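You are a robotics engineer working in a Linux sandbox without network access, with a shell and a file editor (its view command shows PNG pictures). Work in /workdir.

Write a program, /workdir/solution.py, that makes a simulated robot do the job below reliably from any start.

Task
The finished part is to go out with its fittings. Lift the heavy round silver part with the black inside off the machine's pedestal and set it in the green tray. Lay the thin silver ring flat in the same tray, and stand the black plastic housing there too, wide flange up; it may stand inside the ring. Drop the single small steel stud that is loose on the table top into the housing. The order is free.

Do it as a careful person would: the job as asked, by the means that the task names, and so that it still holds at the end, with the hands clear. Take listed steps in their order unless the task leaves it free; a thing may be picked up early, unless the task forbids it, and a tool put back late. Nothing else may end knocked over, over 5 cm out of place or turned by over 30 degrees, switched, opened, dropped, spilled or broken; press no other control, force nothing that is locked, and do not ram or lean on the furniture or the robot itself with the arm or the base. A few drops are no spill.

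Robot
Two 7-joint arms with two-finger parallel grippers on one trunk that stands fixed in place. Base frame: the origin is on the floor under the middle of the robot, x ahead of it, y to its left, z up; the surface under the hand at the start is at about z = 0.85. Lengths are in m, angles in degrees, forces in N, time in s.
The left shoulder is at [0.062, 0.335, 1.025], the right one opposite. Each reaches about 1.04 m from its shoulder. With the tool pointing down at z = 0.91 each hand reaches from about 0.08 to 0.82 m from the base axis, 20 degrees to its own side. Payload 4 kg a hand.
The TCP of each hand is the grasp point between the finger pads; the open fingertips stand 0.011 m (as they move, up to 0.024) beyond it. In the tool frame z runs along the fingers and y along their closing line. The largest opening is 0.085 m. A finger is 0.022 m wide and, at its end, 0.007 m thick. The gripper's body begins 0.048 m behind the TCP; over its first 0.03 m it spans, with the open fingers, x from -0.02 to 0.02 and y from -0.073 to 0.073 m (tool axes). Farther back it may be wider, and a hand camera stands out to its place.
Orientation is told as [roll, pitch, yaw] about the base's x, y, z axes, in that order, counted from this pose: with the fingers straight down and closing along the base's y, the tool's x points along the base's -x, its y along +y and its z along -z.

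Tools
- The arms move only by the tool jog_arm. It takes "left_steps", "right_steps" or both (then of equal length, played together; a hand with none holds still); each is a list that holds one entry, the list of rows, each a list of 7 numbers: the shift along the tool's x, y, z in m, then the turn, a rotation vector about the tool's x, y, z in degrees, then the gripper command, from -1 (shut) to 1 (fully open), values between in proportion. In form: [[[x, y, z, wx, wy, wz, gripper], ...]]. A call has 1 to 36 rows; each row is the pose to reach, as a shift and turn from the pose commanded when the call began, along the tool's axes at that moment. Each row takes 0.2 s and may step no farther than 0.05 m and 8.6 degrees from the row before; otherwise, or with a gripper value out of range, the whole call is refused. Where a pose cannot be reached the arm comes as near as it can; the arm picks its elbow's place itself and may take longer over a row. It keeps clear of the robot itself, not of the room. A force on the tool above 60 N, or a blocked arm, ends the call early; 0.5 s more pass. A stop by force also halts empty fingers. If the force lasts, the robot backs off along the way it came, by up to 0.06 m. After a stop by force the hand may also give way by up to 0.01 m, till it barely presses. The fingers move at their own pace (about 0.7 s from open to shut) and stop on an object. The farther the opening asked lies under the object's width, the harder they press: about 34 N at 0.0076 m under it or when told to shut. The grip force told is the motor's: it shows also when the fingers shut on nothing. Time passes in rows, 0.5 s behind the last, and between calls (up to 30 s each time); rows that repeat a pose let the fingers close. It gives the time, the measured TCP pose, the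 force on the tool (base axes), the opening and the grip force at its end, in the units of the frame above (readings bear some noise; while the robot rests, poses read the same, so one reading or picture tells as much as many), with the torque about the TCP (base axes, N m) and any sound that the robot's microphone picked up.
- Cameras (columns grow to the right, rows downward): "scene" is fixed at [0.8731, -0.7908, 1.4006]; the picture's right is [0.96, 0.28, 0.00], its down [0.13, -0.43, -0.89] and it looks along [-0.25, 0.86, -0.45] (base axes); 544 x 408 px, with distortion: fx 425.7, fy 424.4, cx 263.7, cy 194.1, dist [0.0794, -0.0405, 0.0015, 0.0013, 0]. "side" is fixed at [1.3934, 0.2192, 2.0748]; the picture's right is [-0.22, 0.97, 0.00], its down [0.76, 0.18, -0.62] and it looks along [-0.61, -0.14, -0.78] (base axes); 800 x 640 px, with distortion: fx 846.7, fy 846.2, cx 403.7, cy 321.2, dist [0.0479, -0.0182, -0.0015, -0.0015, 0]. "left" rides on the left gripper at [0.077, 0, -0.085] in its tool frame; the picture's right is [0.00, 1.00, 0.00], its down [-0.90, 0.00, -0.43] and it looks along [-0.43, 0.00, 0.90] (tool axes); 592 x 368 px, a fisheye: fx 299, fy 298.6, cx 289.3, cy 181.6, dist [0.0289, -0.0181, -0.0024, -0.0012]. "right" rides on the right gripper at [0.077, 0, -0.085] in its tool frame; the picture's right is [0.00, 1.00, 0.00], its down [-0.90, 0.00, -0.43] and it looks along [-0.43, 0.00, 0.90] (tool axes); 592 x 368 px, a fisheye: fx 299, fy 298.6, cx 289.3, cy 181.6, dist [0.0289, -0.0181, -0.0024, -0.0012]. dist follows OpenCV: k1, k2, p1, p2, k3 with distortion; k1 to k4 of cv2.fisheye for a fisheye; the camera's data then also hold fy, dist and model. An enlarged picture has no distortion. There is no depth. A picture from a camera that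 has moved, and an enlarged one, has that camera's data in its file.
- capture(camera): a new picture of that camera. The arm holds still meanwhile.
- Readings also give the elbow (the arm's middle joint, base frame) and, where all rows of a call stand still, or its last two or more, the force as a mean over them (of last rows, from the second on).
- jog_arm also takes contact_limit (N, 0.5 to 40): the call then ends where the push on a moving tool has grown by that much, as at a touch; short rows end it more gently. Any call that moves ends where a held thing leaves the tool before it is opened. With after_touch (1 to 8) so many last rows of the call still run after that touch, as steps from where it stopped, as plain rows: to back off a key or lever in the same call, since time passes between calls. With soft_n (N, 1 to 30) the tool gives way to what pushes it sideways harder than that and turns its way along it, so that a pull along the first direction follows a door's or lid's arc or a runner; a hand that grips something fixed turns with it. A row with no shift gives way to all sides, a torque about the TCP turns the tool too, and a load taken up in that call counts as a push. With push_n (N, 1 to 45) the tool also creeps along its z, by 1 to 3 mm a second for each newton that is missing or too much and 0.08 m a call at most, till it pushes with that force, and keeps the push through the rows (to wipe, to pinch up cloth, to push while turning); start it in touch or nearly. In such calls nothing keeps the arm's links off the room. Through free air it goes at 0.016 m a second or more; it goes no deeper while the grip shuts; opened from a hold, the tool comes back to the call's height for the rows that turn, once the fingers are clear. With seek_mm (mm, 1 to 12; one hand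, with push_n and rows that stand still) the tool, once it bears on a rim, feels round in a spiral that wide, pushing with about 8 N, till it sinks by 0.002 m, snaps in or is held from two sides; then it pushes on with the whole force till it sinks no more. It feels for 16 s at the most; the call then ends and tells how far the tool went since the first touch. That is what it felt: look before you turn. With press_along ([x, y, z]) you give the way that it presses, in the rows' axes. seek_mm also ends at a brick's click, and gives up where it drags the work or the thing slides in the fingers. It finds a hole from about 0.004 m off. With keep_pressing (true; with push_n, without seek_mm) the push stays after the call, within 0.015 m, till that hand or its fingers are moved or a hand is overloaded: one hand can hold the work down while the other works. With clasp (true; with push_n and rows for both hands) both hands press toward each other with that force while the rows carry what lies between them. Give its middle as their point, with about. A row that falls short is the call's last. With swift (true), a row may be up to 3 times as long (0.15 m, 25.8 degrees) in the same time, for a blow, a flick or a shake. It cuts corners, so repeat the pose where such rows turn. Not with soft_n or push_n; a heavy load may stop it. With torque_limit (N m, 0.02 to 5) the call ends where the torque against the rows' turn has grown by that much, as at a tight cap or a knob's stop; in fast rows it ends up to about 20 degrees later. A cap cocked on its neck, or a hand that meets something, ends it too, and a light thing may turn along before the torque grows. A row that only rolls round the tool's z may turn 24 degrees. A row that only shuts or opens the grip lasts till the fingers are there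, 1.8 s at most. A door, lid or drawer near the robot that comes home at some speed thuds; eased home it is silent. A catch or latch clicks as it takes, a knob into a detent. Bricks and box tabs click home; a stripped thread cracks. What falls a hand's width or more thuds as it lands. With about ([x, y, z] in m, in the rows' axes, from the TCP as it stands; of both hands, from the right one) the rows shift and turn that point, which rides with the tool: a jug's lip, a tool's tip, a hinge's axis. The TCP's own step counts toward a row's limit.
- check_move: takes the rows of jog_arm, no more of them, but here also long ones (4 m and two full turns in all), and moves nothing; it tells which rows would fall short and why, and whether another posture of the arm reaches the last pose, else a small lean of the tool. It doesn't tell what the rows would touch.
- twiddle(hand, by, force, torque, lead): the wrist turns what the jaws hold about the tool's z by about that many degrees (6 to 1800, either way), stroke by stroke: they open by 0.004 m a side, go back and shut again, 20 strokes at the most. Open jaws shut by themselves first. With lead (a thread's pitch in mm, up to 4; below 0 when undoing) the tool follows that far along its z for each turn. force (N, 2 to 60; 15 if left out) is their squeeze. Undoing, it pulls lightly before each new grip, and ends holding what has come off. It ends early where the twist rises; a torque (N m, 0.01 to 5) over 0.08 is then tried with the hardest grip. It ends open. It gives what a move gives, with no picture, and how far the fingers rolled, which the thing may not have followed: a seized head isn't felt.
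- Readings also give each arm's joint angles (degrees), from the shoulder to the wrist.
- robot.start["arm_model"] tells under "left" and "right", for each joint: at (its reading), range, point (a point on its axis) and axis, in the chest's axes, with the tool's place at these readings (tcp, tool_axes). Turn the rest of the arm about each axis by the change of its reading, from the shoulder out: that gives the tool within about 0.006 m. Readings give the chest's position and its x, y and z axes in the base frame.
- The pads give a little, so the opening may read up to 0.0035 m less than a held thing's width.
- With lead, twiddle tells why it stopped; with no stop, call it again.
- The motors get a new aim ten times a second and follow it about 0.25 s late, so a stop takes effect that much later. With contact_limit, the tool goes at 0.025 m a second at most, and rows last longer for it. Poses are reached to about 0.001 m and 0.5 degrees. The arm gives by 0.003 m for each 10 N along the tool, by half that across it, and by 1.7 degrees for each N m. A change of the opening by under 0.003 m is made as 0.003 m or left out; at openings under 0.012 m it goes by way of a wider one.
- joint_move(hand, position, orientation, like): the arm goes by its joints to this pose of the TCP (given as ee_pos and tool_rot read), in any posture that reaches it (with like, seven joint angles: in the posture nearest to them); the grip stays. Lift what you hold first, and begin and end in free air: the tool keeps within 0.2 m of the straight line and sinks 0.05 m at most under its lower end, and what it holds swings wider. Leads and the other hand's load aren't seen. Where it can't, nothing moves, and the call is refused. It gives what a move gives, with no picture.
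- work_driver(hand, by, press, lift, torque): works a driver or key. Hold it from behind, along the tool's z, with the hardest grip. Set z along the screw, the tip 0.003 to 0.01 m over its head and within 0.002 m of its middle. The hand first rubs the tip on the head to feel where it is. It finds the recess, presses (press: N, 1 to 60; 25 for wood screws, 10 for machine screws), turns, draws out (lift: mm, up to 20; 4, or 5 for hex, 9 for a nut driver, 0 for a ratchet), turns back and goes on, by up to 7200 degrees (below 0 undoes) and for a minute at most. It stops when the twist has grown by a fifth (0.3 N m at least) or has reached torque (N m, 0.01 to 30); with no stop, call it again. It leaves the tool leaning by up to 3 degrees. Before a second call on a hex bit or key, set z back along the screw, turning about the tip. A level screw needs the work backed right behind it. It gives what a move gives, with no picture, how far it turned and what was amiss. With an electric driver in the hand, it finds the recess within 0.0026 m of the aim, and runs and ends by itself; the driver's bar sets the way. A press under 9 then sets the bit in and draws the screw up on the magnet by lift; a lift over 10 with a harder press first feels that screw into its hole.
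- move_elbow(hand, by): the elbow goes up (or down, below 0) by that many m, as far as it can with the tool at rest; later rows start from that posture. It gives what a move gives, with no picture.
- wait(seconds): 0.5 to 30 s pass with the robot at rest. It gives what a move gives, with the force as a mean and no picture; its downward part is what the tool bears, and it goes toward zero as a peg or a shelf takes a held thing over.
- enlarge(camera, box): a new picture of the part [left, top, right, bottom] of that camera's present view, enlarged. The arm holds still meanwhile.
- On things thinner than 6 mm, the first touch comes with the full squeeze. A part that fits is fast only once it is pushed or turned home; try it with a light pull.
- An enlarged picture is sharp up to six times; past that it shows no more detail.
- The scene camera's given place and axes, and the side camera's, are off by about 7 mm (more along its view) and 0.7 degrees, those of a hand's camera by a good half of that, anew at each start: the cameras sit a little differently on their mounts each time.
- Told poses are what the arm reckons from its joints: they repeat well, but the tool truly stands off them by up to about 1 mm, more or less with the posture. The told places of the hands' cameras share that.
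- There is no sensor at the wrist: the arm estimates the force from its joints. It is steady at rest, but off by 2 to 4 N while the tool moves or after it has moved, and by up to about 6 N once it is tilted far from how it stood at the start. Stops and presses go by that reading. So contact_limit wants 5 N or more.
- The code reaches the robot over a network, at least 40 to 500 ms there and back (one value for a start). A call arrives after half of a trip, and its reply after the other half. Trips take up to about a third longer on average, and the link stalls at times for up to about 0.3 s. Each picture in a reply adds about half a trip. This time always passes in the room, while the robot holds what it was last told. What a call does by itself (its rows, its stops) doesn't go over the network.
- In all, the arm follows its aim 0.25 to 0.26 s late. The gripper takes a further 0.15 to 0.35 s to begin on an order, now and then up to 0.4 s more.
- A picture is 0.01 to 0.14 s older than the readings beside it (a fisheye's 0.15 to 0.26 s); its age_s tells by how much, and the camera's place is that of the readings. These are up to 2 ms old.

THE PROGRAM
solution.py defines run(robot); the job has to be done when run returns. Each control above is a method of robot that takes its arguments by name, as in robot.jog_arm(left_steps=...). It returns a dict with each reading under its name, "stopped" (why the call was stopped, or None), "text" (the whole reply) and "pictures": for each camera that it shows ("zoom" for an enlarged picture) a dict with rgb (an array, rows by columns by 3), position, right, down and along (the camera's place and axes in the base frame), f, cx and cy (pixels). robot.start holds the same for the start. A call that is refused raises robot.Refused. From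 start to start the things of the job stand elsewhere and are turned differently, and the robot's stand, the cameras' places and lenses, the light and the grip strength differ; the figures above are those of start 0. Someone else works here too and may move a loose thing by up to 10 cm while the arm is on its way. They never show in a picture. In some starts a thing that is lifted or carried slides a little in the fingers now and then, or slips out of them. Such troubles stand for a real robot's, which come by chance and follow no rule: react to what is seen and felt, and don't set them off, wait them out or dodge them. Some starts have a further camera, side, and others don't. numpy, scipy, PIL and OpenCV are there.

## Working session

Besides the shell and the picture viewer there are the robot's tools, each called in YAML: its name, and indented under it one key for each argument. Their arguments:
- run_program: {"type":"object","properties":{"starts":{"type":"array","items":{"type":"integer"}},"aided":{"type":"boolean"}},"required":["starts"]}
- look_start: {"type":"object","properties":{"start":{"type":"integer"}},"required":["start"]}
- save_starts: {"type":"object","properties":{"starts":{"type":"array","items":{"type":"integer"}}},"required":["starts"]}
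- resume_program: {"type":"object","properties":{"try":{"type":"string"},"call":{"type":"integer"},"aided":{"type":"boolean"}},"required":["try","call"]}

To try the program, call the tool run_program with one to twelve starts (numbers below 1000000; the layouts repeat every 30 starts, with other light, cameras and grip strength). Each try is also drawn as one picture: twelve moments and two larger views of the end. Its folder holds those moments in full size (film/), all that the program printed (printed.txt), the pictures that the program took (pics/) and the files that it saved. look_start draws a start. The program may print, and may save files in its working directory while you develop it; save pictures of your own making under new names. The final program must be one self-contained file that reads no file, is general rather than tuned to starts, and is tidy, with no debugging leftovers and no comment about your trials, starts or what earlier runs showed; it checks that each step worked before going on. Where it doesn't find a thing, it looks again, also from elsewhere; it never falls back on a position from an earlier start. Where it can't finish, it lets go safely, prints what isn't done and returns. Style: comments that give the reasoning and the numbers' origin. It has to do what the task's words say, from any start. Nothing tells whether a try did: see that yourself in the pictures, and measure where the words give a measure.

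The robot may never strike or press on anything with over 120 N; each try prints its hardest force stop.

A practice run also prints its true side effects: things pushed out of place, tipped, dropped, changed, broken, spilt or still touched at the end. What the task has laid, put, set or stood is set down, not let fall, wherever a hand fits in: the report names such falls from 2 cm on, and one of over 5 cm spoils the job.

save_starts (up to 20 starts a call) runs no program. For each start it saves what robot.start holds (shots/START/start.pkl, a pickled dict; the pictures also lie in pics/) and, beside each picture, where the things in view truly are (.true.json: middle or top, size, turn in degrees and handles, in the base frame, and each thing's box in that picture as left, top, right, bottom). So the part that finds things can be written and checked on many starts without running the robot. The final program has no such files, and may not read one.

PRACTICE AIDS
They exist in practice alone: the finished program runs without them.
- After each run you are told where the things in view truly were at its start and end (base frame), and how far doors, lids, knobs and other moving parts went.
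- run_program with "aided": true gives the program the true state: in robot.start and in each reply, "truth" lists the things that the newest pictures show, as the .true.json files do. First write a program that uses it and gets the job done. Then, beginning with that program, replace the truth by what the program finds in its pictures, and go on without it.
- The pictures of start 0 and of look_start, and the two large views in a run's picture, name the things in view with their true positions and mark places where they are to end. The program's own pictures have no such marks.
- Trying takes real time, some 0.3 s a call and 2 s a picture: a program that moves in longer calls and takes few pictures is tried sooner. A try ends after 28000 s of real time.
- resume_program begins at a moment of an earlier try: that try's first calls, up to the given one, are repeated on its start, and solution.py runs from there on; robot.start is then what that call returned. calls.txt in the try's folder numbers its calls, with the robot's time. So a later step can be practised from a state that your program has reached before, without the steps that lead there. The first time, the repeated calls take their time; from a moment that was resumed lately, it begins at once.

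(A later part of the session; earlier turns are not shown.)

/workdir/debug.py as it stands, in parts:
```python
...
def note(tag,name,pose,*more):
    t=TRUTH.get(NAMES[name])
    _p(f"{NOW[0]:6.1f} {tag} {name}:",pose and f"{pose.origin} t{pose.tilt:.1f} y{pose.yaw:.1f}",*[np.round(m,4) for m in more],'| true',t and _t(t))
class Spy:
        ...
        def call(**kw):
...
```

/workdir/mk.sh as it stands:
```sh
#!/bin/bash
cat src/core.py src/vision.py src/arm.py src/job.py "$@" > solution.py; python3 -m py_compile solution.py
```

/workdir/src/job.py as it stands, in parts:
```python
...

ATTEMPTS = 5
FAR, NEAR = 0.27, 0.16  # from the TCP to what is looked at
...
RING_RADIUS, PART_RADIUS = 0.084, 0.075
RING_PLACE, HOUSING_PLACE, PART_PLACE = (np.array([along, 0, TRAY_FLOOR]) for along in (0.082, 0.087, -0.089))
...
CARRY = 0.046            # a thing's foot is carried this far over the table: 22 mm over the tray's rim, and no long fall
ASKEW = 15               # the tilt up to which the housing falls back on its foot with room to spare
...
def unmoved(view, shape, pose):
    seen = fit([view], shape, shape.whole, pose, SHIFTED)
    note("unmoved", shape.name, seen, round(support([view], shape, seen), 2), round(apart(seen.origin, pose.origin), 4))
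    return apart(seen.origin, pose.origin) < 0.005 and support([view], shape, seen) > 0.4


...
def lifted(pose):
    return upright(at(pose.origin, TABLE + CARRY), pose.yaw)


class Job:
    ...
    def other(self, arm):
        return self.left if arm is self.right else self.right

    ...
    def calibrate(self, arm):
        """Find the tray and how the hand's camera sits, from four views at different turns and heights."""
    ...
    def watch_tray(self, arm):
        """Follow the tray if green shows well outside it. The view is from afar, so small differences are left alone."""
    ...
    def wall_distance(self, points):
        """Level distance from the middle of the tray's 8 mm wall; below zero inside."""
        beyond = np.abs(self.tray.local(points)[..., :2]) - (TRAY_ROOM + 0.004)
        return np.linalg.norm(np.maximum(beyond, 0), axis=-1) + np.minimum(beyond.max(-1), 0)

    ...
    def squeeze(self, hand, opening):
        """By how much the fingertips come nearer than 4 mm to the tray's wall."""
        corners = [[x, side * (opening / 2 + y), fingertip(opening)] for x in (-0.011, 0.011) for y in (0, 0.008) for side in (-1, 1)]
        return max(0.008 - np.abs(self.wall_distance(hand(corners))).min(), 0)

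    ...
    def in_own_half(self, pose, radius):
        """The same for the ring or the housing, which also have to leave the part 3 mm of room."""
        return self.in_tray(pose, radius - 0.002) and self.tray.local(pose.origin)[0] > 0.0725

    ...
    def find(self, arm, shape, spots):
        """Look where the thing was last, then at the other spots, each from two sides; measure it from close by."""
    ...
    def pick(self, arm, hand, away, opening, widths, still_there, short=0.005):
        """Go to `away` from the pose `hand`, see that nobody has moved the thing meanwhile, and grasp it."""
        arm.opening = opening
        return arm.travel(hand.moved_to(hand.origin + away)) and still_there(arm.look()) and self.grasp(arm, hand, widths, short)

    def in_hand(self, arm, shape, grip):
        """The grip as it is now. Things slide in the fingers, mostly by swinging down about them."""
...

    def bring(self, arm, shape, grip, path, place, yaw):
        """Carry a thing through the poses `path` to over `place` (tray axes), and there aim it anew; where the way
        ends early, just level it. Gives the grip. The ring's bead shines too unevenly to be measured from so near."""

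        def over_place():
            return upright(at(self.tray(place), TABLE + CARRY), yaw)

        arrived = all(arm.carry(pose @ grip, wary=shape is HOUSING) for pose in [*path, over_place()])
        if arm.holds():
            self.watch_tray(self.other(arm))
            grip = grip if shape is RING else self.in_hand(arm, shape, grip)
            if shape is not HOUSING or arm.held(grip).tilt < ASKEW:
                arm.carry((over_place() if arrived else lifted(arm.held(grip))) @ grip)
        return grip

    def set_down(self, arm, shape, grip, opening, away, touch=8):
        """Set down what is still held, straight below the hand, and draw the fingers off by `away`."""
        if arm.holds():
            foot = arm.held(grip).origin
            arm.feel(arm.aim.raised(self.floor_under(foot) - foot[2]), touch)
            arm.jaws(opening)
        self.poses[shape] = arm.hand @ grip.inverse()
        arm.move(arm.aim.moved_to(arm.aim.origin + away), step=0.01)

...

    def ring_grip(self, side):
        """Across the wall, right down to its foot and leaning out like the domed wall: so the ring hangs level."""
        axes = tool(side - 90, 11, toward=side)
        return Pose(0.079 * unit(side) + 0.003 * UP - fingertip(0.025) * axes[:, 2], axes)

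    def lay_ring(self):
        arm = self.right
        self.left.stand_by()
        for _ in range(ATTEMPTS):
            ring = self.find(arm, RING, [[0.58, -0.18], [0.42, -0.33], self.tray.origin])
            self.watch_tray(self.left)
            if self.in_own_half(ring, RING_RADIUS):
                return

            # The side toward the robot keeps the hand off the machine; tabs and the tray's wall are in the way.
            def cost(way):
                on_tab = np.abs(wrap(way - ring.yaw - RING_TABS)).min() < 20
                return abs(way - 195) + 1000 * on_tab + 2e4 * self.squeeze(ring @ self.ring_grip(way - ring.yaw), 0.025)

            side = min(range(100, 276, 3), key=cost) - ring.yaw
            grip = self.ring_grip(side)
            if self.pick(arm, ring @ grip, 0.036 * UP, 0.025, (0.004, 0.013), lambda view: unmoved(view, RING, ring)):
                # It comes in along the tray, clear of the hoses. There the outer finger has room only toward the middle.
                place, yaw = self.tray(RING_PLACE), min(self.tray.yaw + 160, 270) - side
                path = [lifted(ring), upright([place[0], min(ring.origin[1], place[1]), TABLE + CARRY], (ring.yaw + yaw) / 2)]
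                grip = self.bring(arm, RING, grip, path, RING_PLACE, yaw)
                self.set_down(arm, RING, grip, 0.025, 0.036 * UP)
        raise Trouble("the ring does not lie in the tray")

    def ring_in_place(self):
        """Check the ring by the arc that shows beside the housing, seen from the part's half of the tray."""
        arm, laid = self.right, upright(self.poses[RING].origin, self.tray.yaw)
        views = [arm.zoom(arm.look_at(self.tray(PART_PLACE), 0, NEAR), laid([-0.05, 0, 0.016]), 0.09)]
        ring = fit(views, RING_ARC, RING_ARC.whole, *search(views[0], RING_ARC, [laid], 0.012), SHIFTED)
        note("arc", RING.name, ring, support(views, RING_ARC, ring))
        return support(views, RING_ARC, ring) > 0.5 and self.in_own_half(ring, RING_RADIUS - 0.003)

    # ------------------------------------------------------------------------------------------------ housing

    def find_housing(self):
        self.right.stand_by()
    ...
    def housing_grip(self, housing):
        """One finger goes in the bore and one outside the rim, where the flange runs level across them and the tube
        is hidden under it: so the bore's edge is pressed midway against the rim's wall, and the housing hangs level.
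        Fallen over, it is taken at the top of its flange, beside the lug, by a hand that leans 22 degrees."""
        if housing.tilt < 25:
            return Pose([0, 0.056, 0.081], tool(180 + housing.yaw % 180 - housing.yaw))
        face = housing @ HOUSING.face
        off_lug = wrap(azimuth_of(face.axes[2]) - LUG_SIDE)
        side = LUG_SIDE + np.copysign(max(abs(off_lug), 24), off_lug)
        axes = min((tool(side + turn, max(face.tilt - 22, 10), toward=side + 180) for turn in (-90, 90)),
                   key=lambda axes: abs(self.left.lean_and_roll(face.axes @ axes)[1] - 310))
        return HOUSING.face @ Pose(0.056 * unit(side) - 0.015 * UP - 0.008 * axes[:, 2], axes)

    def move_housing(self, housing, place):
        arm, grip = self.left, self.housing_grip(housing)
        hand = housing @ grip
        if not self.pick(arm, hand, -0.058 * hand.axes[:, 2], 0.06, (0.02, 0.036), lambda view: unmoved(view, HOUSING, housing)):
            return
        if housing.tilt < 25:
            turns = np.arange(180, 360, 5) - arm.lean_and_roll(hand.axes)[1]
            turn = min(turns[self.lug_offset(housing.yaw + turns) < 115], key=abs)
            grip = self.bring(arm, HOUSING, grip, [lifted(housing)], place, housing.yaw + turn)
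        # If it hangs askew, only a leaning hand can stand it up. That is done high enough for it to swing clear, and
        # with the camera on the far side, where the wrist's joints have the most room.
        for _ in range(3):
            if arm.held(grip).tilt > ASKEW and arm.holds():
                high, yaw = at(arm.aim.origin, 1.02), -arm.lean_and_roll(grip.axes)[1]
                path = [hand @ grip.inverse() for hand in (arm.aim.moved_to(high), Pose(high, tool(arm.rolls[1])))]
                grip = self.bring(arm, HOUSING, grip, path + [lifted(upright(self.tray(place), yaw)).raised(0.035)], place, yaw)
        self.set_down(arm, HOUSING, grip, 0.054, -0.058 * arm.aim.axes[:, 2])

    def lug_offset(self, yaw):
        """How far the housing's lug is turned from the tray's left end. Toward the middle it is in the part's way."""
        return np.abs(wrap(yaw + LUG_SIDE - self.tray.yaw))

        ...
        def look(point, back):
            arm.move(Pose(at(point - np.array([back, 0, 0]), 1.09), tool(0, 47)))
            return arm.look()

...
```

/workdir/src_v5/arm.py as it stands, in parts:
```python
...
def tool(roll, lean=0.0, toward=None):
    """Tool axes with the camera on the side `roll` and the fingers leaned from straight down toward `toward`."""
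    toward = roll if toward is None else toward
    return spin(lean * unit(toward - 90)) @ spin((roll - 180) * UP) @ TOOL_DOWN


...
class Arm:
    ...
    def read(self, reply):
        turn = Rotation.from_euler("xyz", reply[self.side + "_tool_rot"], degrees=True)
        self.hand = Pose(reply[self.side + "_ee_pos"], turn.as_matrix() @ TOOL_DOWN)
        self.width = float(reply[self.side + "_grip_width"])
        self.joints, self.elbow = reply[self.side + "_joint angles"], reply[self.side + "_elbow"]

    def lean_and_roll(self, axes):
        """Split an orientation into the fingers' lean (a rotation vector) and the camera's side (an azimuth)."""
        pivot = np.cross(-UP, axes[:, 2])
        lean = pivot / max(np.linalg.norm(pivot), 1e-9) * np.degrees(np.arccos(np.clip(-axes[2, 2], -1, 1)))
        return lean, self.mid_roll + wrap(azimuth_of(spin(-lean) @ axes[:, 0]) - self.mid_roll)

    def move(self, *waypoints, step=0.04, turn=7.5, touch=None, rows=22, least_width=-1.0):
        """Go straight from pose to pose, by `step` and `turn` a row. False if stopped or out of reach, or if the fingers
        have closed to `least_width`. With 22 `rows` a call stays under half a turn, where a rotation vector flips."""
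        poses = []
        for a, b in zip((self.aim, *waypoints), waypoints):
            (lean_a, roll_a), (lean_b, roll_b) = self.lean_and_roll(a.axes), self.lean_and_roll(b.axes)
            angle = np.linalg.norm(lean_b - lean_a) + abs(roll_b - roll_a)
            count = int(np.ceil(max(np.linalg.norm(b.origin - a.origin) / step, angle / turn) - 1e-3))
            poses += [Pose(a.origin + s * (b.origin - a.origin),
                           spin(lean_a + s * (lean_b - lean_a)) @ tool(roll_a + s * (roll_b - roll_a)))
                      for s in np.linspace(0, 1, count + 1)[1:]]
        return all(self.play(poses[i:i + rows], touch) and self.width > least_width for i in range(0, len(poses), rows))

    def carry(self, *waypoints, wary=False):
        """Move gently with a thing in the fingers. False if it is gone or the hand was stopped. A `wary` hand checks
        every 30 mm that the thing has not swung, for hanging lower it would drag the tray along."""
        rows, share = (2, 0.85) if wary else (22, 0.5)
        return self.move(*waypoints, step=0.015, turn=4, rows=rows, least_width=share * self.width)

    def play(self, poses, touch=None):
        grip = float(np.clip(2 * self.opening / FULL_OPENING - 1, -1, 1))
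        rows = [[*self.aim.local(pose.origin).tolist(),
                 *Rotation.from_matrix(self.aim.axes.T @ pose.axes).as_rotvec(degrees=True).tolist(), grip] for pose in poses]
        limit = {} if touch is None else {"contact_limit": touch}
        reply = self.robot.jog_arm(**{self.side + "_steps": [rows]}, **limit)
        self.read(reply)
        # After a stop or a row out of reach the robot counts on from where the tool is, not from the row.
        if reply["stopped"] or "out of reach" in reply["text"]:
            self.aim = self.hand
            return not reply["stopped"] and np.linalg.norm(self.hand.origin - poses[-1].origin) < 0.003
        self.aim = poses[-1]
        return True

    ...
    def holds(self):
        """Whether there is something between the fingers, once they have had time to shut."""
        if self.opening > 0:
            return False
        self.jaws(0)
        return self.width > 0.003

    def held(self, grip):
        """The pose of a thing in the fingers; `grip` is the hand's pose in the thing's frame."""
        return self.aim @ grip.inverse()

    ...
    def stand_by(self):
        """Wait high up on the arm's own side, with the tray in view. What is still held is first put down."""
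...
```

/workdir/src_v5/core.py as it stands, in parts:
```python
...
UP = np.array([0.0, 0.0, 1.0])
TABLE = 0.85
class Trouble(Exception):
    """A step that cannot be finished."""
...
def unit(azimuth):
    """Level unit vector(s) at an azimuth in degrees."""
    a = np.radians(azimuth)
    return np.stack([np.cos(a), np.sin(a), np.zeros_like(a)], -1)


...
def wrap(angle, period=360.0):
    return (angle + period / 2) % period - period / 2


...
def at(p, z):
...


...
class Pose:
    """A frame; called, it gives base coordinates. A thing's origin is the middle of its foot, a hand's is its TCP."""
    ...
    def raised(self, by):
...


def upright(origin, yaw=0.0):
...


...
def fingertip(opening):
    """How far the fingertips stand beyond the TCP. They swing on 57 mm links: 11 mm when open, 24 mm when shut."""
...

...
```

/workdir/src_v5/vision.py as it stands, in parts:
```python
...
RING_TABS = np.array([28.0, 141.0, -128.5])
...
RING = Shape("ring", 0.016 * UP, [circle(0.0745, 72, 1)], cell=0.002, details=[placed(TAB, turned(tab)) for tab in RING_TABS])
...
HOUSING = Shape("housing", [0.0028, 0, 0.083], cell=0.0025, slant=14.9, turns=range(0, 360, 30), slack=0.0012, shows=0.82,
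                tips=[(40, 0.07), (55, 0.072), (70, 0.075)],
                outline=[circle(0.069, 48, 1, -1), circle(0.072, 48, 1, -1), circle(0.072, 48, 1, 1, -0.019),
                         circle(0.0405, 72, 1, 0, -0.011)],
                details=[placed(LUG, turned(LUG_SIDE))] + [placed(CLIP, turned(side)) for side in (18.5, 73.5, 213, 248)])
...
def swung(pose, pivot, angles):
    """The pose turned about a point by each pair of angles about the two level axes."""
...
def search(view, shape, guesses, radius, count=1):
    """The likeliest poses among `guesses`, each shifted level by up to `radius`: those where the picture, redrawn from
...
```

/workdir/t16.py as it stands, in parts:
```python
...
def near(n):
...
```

View /workdir/m.png

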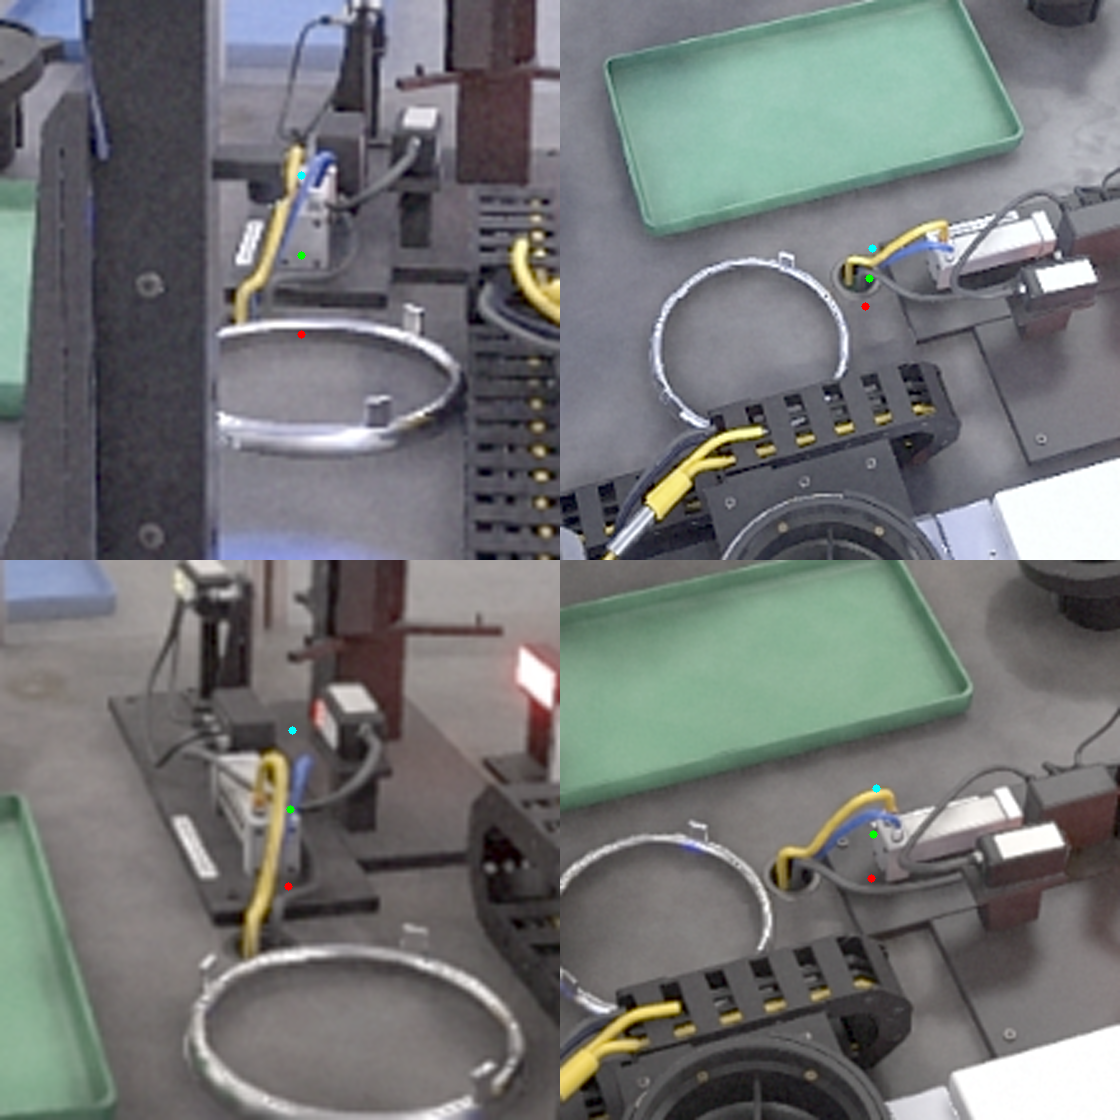

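```bash
cd /workdir && for r in 045_start101 045_start95; do grep TELL runs/$r/log.txt | sed 's/TELL //' | tr '\n' ' ' | sed 's/--- /\n/g' | cut -c1-150; echo; done; grep TELL runs/044_start21/log.txt | cut -c1-120 | head -30
```

```text
11 0.003 0 z err -0.0 w 0.0085 : 1/8.5 4/8.8 10/9.6 
11 0 0 z err 0.0021 w 0.0081 : 0/8.1 1/8.5 3/8.8 9/10.0 
7 0 0 z err 0.0015 w 0.0088 : 1/8.8 1/8.8 1/8.8 10/10.8 
0 0 1 z err 0.0001 w 0.0096 : 1/9.6 1/9.6 1/9.6 0/9.6 1/9.6 4/10.4 
4 0 1 z err 0.0009 w 0.01 : 4/9.2 4/9.6 5/9.6 7/10.0 10/10.0 
-4 0 1 z err 0.0005 w 0.01 : 0/10.0 0/10.0 0/10.4 3/10.4 9/11.2 
0 0.002 1 z err -0.0003 w 0.0092 : 2/9.6 4/9.6 10/10.8 
11 0.003 0 z err -0.0 w 0.0085 : 1/8.5 10/10.0 
11 0 0 z err 0.0032 w 0.0085 : 1/8.5 9/10.0 
7 0 0 z err 0.0012 w 0.0092 : 1/9.2 1/9.2 0/9.2 4/10.0 9/11.2 
0 0 1 z err 0.0001 w 0.0096 : 1/9.6 1/9.6 1/9.6 0/9.6 4/10.4 9/11.2 
4 0 1 z err 0.0008 w 0.01 : 4/9.2 4/9.2 4/9.6 6/9.6 10/10.4 
-4 0 1 z err 0.0006 w 0.01 : 2/10.0 2/10.0 1/10.0 0/10.4 7/11.6 9/10.0 
0 0.002 1 z err -0.0003 w 0.0092 : 2/9.2 4/10.0 10/10.8 


11 0.003 0 z err 0.0001 w 0.0064 : 2/6.7 6/7.6 10/8.1 
11 0 0 z err 0.0026 w 0.0067 : 1/7.3 2/7.3 6/8.1 9/8.1 
7 0 0 z err 0.0008 w 0.0073 : 0/7.3 0/7.3 8/7.3 
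0 0 1 z err 0.0011 w 0.0092 : 0/9.2 1/9.2 1/9.2 2/9.2 10/10.9 
4 0 1 z err 0.0013 w 0.0095 : 4/9.2 4/9.2 5/9.2 5/9.2 9/9.5 
-4 0 1 z err 0.0005 w 0.0095 : 0/9.5 9/10.9 
0 0.002 1 z err 0.0001 w 0.0092 : 2/9.5 3/9.5 6/10.1 10/10.4 
11 0.003 0 z err -0.0002 w 0.0067 : 0/6.7 2/7.3 8/8.4 9/8.1 
11 0 0 z err 0.0027 w 0.0067 : 1/6.7 2/7.3 9/8.4 
7 0 0 z err 0.0017 w 0.0073 : 1/7.3 1/7.3 0/7.3 7/6.7 
0 0 1 z err 0.0005 w 0.0092 : 0/9.2 0/9.2 0/9.2 6/10.1 9/10.1 
4 0 1 z err 0.0005 w 0.0095 : 4/9.2 4/9.2 4/9.2 4/9.2 9/9.5 
-4 0 1 z err 0.0004 w 0.0095 : 2/9.5 2/9.2 3/9.2 3/9.2 1/9.5 4/10.4 
0 0.002 1 z err -0.0003 w 0.0092 : 2/9.2 3/9.2 7/10.1 10/9.5 

TELL --- 11 0.003 0 z err -0.0006 w 0.0065
TELL lifted w 0.0094 belief 0.0 true 16 0.888
TELL moved w 0.0094 belief 0.0 true 16 0.888
TELL --- 11 0.0005 0 z err 0.0005 w 0.0065
TELL lifted w 0.0068 belief 0.0 true 2 0.908
TELL moved w 0.0068 belief 0.0 true 2 0.907
TELL --- 3 0.0005 0 z err -0.0001 w 0.0083
TELL lifted w 0.0083 belief 0.0 true 0 0.911
TELL moved w 0.0101 belief 0.0 true 15 0.886
TELL --- 20 0.0005 0 z err 0.0001 w 0.0072
TELL lifted w 0.0076 belief 0.0 true 16 0.888
TELL moved w 0.0076 belief 0.0 true 16 0.888
TELL --- 30 0.0005 0 z err -0.0006 w 0.0083
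TELL lifted w 0.0065 belief 0.0 true 16 0.888
TELL moved w 0.0065 belief 0.0 true 16 0.888
TELL --- 11 0.0005 1 z err 0.002 w 0.0115
TELL lifted w 0.0094 belief 0.0 true 14 0.889
TELL moved w 0.0097 belief 0.0 true 15 0.889
TELL --- 0 0.0005 1 z err -0.0004 w 0.0094
TELL lifted w 0.0094 belief 0.0 true 2 0.908
TELL moved w 0.0094 belief 0.0 true 2 0.909
TELL --- -10 0.0005 1 z err -0.0008 w 0.0115
TELL lifted w 0.0101 belief 0.0 true 13 0.889
TELL moved w 0.0101 belief 0.0 true 13 0.888
TELL --- 11 0.003 0 z err -0.0003 w 0.0065
TELL lifted w 0.0094 belief 0.0 true 16 0.888
TELL moved w 0.0094 belief 0.0 true 16 0.888
TELL --- 11 0.0005 0 z err 0.0008 w 0.0065
TELL lifted w 0.0 belief 0.3 true 0 0.865
TELL --- 3 0.0005 0 z err -0.0001 w 0.0083
```

```bash
cd /workdir && python3 - <<'E'
import re
a=open('src/arm.py').read()
old=a[a.index("    def move(self"):a.index("        poses = []")]
new='''    def move(self, *waypoints, step=0.04, turn=7.5, touch=None, rows=22, check=lambda: True):
        """Go straight from pose to pose, by `step` and `turn` a row. False if stopped or out of reach, or if `check`
        fails after a call. With 22 `rows` a call stays under half a turn, where a rotation vector flips."""
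'''
a=a.replace(old,new)
a=a.replace("touch) and self.width > least_width for i in","touch) and check() for i in")
old=a[a.index("    def carry(self"):a.index("    def play(self")]
new='''    def carry(self, *waypoints, steady=None):
        """Move gently with a thing in the fingers. False if it is gone or the hand was stopped, or if `steady`,
        which is asked every 30 mm, says that it no longer hangs as it did."""
        width = self.width
        return self.move(*waypoints, step=0.015, turn=4, rows=2 if steady else 22,
                         check=lambda: self.width > width / 2 and (steady is None or steady()))

'''
a=a.replace(old,new)
open('src/arm.py','w').write(a)

j=open('src/job.py').read()
old=j[j.index("    def bring(self"):j.index("    def set_down(self")]
new='''    def bring(self, arm, shape, grip, path, place, yaw, steady=None):
        """Carry a thing through the poses `path` to over `place` (tray axes), and there aim it anew; where the way
        ends early, just level it. Gives the grip. The ring's bead shines too unevenly for an exact fit from so near."""

        def over_place():
            return upright(at(self.tray(place), TABLE + CARRY), yaw)

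        arrived = all(arm.carry(pose @ grip, steady=steady) for pose in [*path, over_place()])
        if arm.holds():
            self.watch_tray(self.other(arm))
            grip = grip if shape is RING else self.in_hand(arm, shape, grip)
            if shape is not HOUSING or arm.held(grip).tilt < ASKEW:
                arm.carry((over_place() if arrived else lifted(arm.held(grip))) @ grip, steady=steady if arrived else None)
        return grip

'''
j=j.replace(old,new)
old=j[j.index("    def ring_grip(self"):j.index("    def ring_in_place(self")]
new='''    def ring_grip(self, side):
        """Across the wall, with the fingertips right down on the table. The ring hangs level only where the pads bear
        on the wall's top and foot alike: so they stand upright at a tab, and elsewhere lean out like the domed wall."""
        axes = tool(side - 90, 0 if side in RING_TABS else 7, toward=side)
        return Pose(0.0785 * unit(side) - fingertip(0.025) * axes[:, 2], axes)

    def ring_clears_tray(self, arm, grip):
        """A ring that has swung down in the fingers would push the light tray along. 8 degrees lower its middle by
        11 mm and its far side by 22 mm, to the height of the tray's rim."""
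        ring = arm.held(grip)
        if self.wall_distance(ring.origin) > RING_RADIUS + 0.035:
            return True
        seen = search(arm.look(), RING, swung(ring, arm.aim([0, 0, fingertip(0)]), range(-21, 22, 3)), 0.004)[0]
        note("droop", RING.name, seen, ring.origin[2] - seen.origin[2], arm.width)
        return ring.origin[2] - seen.origin[2] < 0.0115

    def lay_ring(self):
        arm, missed = self.right, []
        self.left.stand_by()
        for _ in range(ATTEMPTS):
            ring = self.find(arm, RING, [[0.58, -0.18], [0.42, -0.33], self.tray.origin])
            self.watch_tray(self.left)
            if self.in_own_half(ring, RING_RADIUS):
                return

            # A tab gives the firmest hold, and the side toward the robot keeps the hand off the machine.
            # The tray's wall may be in the way, and so may something else where a grip has failed.
            def cost(side):
                way = (ring.yaw + side) % 360
                unfit = not 100 < way < 275 or any(abs(way - before) < 15 for before in missed)
                return abs(way - 195) + 80 * (side not in RING_TABS) + 1000 * unfit + 2e4 * self.squeeze(ring @ self.ring_grip(side), 0.025)

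            side = min([*RING_TABS, *(s for s in range(0, 360, 3) if np.abs(wrap(s - RING_TABS)).min() > 20)], key=cost)
            grip, way = self.ring_grip(side), (ring.yaw + side) % 360
            if not self.pick(arm, ring @ grip, 0.036 * UP, 0.025, (0.004, 0.013), lambda view: unmoved(view, RING, ring)):
                missed = [way]
                continue
            # It comes in along the tray, clear of the hoses. There the outer finger has room only toward the middle.
            place, last_way = self.tray(RING_PLACE), min(self.tray.yaw + 160, 270)
            corner = upright([place[0], min(ring.origin[1], place[1]), TABLE + CARRY], (way + last_way) / 2 - side)
            self.bring(arm, RING, grip, [lifted(ring), corner], RING_PLACE, last_way - side, lambda: self.ring_clears_tray(arm, grip))
            self.set_down(arm, RING, grip, 0.025, 0.036 * UP)
        raise Trouble("the ring does not lie in the tray")

'''
j=j.replace(old,new)
j=j.replace('''        if housing.tilt < 25:
            turns = np.arange(180, 360, 5) - arm.lean_and_roll(hand.axes)[1]
            turn = min(turns[self.lug_offset(housing.yaw + turns) < 115], key=abs)
            grip = self.bring(arm, HOUSING, grip, [lifted(housing)], place, housing.yaw + turn)
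''','''
        def bring(path, yaw):
            """When the housing swings down, the fingers close in on it; hanging lower, it would drag the tray along."""
            width = arm.width
            return self.bring(arm, HOUSING, grip, path, place, yaw, lambda: arm.width > 0.85 * width)

        if housing.tilt < 25:
            turns = np.arange(180, 360, 5) - arm.lean_and_roll(hand.axes)[1]
            grip = bring([lifted(housing)], housing.yaw + min(turns[self.lug_offset(housing.yaw + turns) < 115], key=abs))
''')
j=j.replace('''grip = self.bring(arm, HOUSING, grip, path + [lifted(upright(self.tray(place), yaw)).raised(0.035)], place, yaw)''','''grip = bring(path + [lifted(upright(self.tray(place), yaw)).raised(0.035)], yaw)''')
j=j.replace("ATTEMPTS = 5","ATTEMPTS = 7")
open('src/job.py','w').write(j)
E
cat > x13.py <<'E'

def _run(robot):
    job=Job(robot)
    job.calibrate(job.right)
    try: job.lay_ring()
    except Trouble as t: print(t)
    job.right.stand_by()
E
./mk.sh debug.py x13.py; diff src_v5/job.py src/job.py | head -150
```

```text
3c3
< ATTEMPTS = 5
---
> ATTEMPTS = 7
182c182
<     def bring(self, arm, shape, grip, path, place, yaw):
---
>     def bring(self, arm, shape, grip, path, place, yaw, steady=None):
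184c184
<         ends early, just level it. Gives the grip. The ring's bead shines too unevenly to be measured from so near."""
---
>         ends early, just level it. Gives the grip. The ring's bead shines too unevenly for an exact fit from so near."""
189c189
<         arrived = all(arm.carry(pose @ grip, wary=shape is HOUSING) for pose in [*path, over_place()])
---
>         arrived = all(arm.carry(pose @ grip, steady=steady) for pose in [*path, over_place()])
194c194
<                 arm.carry((over_place() if arrived else lifted(arm.held(grip))) @ grip)
---
>                 arm.carry((over_place() if arrived else lifted(arm.held(grip))) @ grip, steady=steady if arrived else None)
209,211c209,222
<         """Across the wall, right down to its foot and leaning out like the domed wall: so the ring hangs level."""
<         axes = tool(side - 90, 11, toward=side)
<         return Pose(0.079 * unit(side) + 0.003 * UP - fingertip(0.025) * axes[:, 2], axes)
---
>         """Across the wall, with the fingertips right down on the table. The ring hangs level only where the pads bear
>         on the wall's top and foot alike: so they stand upright at a tab, and elsewhere lean out like the domed wall."""
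>         axes = tool(side - 90, 0 if side in RING_TABS else 7, toward=side)
>         return Pose(0.0785 * unit(side) - fingertip(0.025) * axes[:, 2], axes)
> 
>     def ring_clears_tray(self, arm, grip):
>         """A ring that has swung down in the fingers would push the light tray along. 8 degrees lower its middle by
>         11 mm and its far side by 22 mm, to the height of the tray's rim."""
>         ring = arm.held(grip)
>         if self.wall_distance(ring.origin) > RING_RADIUS + 0.035:
>             return True
>         seen = search(arm.look(), RING, swung(ring, arm.aim([0, 0, fingertip(0)]), range(-21, 22, 3)), 0.004)[0]
>         note("droop", RING.name, seen, ring.origin[2] - seen.origin[2], arm.width)
>         return ring.origin[2] - seen.origin[2] < 0.0115
214c225
<         arm = self.right
---
>         arm, missed = self.right, []
222,234c233,249
<             # The side toward the robot keeps the hand off the machine; tabs and the tray's wall are in the way.
<             def cost(way):
<                 on_tab = np.abs(wrap(way - ring.yaw - RING_TABS)).min() < 20
<                 return abs(way - 195) + 1000 * on_tab + 2e4 * self.squeeze(ring @ self.ring_grip(way - ring.yaw), 0.025)
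< 
<             side = min(range(100, 276, 3), key=cost) - ring.yaw
<             grip = self.ring_grip(side)
<             if self.pick(arm, ring @ grip, 0.036 * UP, 0.025, (0.004, 0.013), lambda view: unmoved(view, RING, ring)):
<                 # It comes in along the tray, clear of the hoses. There the outer finger has room only toward the middle.
<                 place, yaw = self.tray(RING_PLACE), min(self.tray.yaw + 160, 270) - side
<                 path = [lifted(ring), upright([place[0], min(ring.origin[1], place[1]), TABLE + CARRY], (ring.yaw + yaw) / 2)]
<                 grip = self.bring(arm, RING, grip, path, RING_PLACE, yaw)
<                 self.set_down(arm, RING, grip, 0.025, 0.036 * UP)
---
>             # A tab gives the firmest hold, and the side toward the robot keeps the hand off the machine.
>             # The tray's wall may be in the way, and so may something else where a grip has failed.
>             def cost(side):
>                 way = (ring.yaw + side) % 360
>                 unfit = not 100 < way < 275 or any(abs(way - before) < 15 for before in missed)
>                 return abs(way - 195) + 80 * (side not in RING_TABS) + 1000 * unfit + 2e4 * self.squeeze(ring @ self.ring_grip(side), 0.025)
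> 
>             side = min([*RING_TABS, *(s for s in range(0, 360, 3) if np.abs(wrap(s - RING_TABS)).min() > 20)], key=cost)
>             grip, way = self.ring_grip(side), (ring.yaw + side) % 360
>             if not self.pick(arm, ring @ grip, 0.036 * UP, 0.025, (0.004, 0.013), lambda view: unmoved(view, RING, ring)):
>                 missed = [way]
>                 continue
>             # It comes in along the tray, clear of the hoses. There the outer finger has room only toward the middle.
>             place, last_way = self.tray(RING_PLACE), min(self.tray.yaw + 160, 270)
>             corner = upright([place[0], min(ring.origin[1], place[1]), TABLE + CARRY], (way + last_way) / 2 - side)
>             self.bring(arm, RING, grip, [lifted(ring), corner], RING_PLACE, last_way - side, lambda: self.ring_clears_tray(arm, grip))
>             self.set_down(arm, RING, grip, 0.025, 0.036 * UP)
270a286,291
> 
>         def bring(path, yaw):
>             """When the housing swings down, the fingers close in on it; hanging lower, it would drag the tray along."""
>             width = arm.width
>             return self.bring(arm, HOUSING, grip, path, place, yaw, lambda: arm.width > 0.85 * width)
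> 
273,274c294
<             turn = min(turns[self.lug_offset(housing.yaw + turns) < 115], key=abs)
<             grip = self.bring(arm, HOUSING, grip, [lifted(housing)], place, housing.yaw + turn)
---
>             grip = bring([lifted(housing)], housing.yaw + min(turns[self.lug_offset(housing.yaw + turns) < 115], key=abs))
281c301
<                 grip = self.bring(arm, HOUSING, grip, path + [lifted(upright(self.tray(place), yaw)).raised(0.035)], place, yaw)
---
>                 grip = bring(path + [lifted(upright(self.tray(place), yaw)).raised(0.035)], yaw)
```

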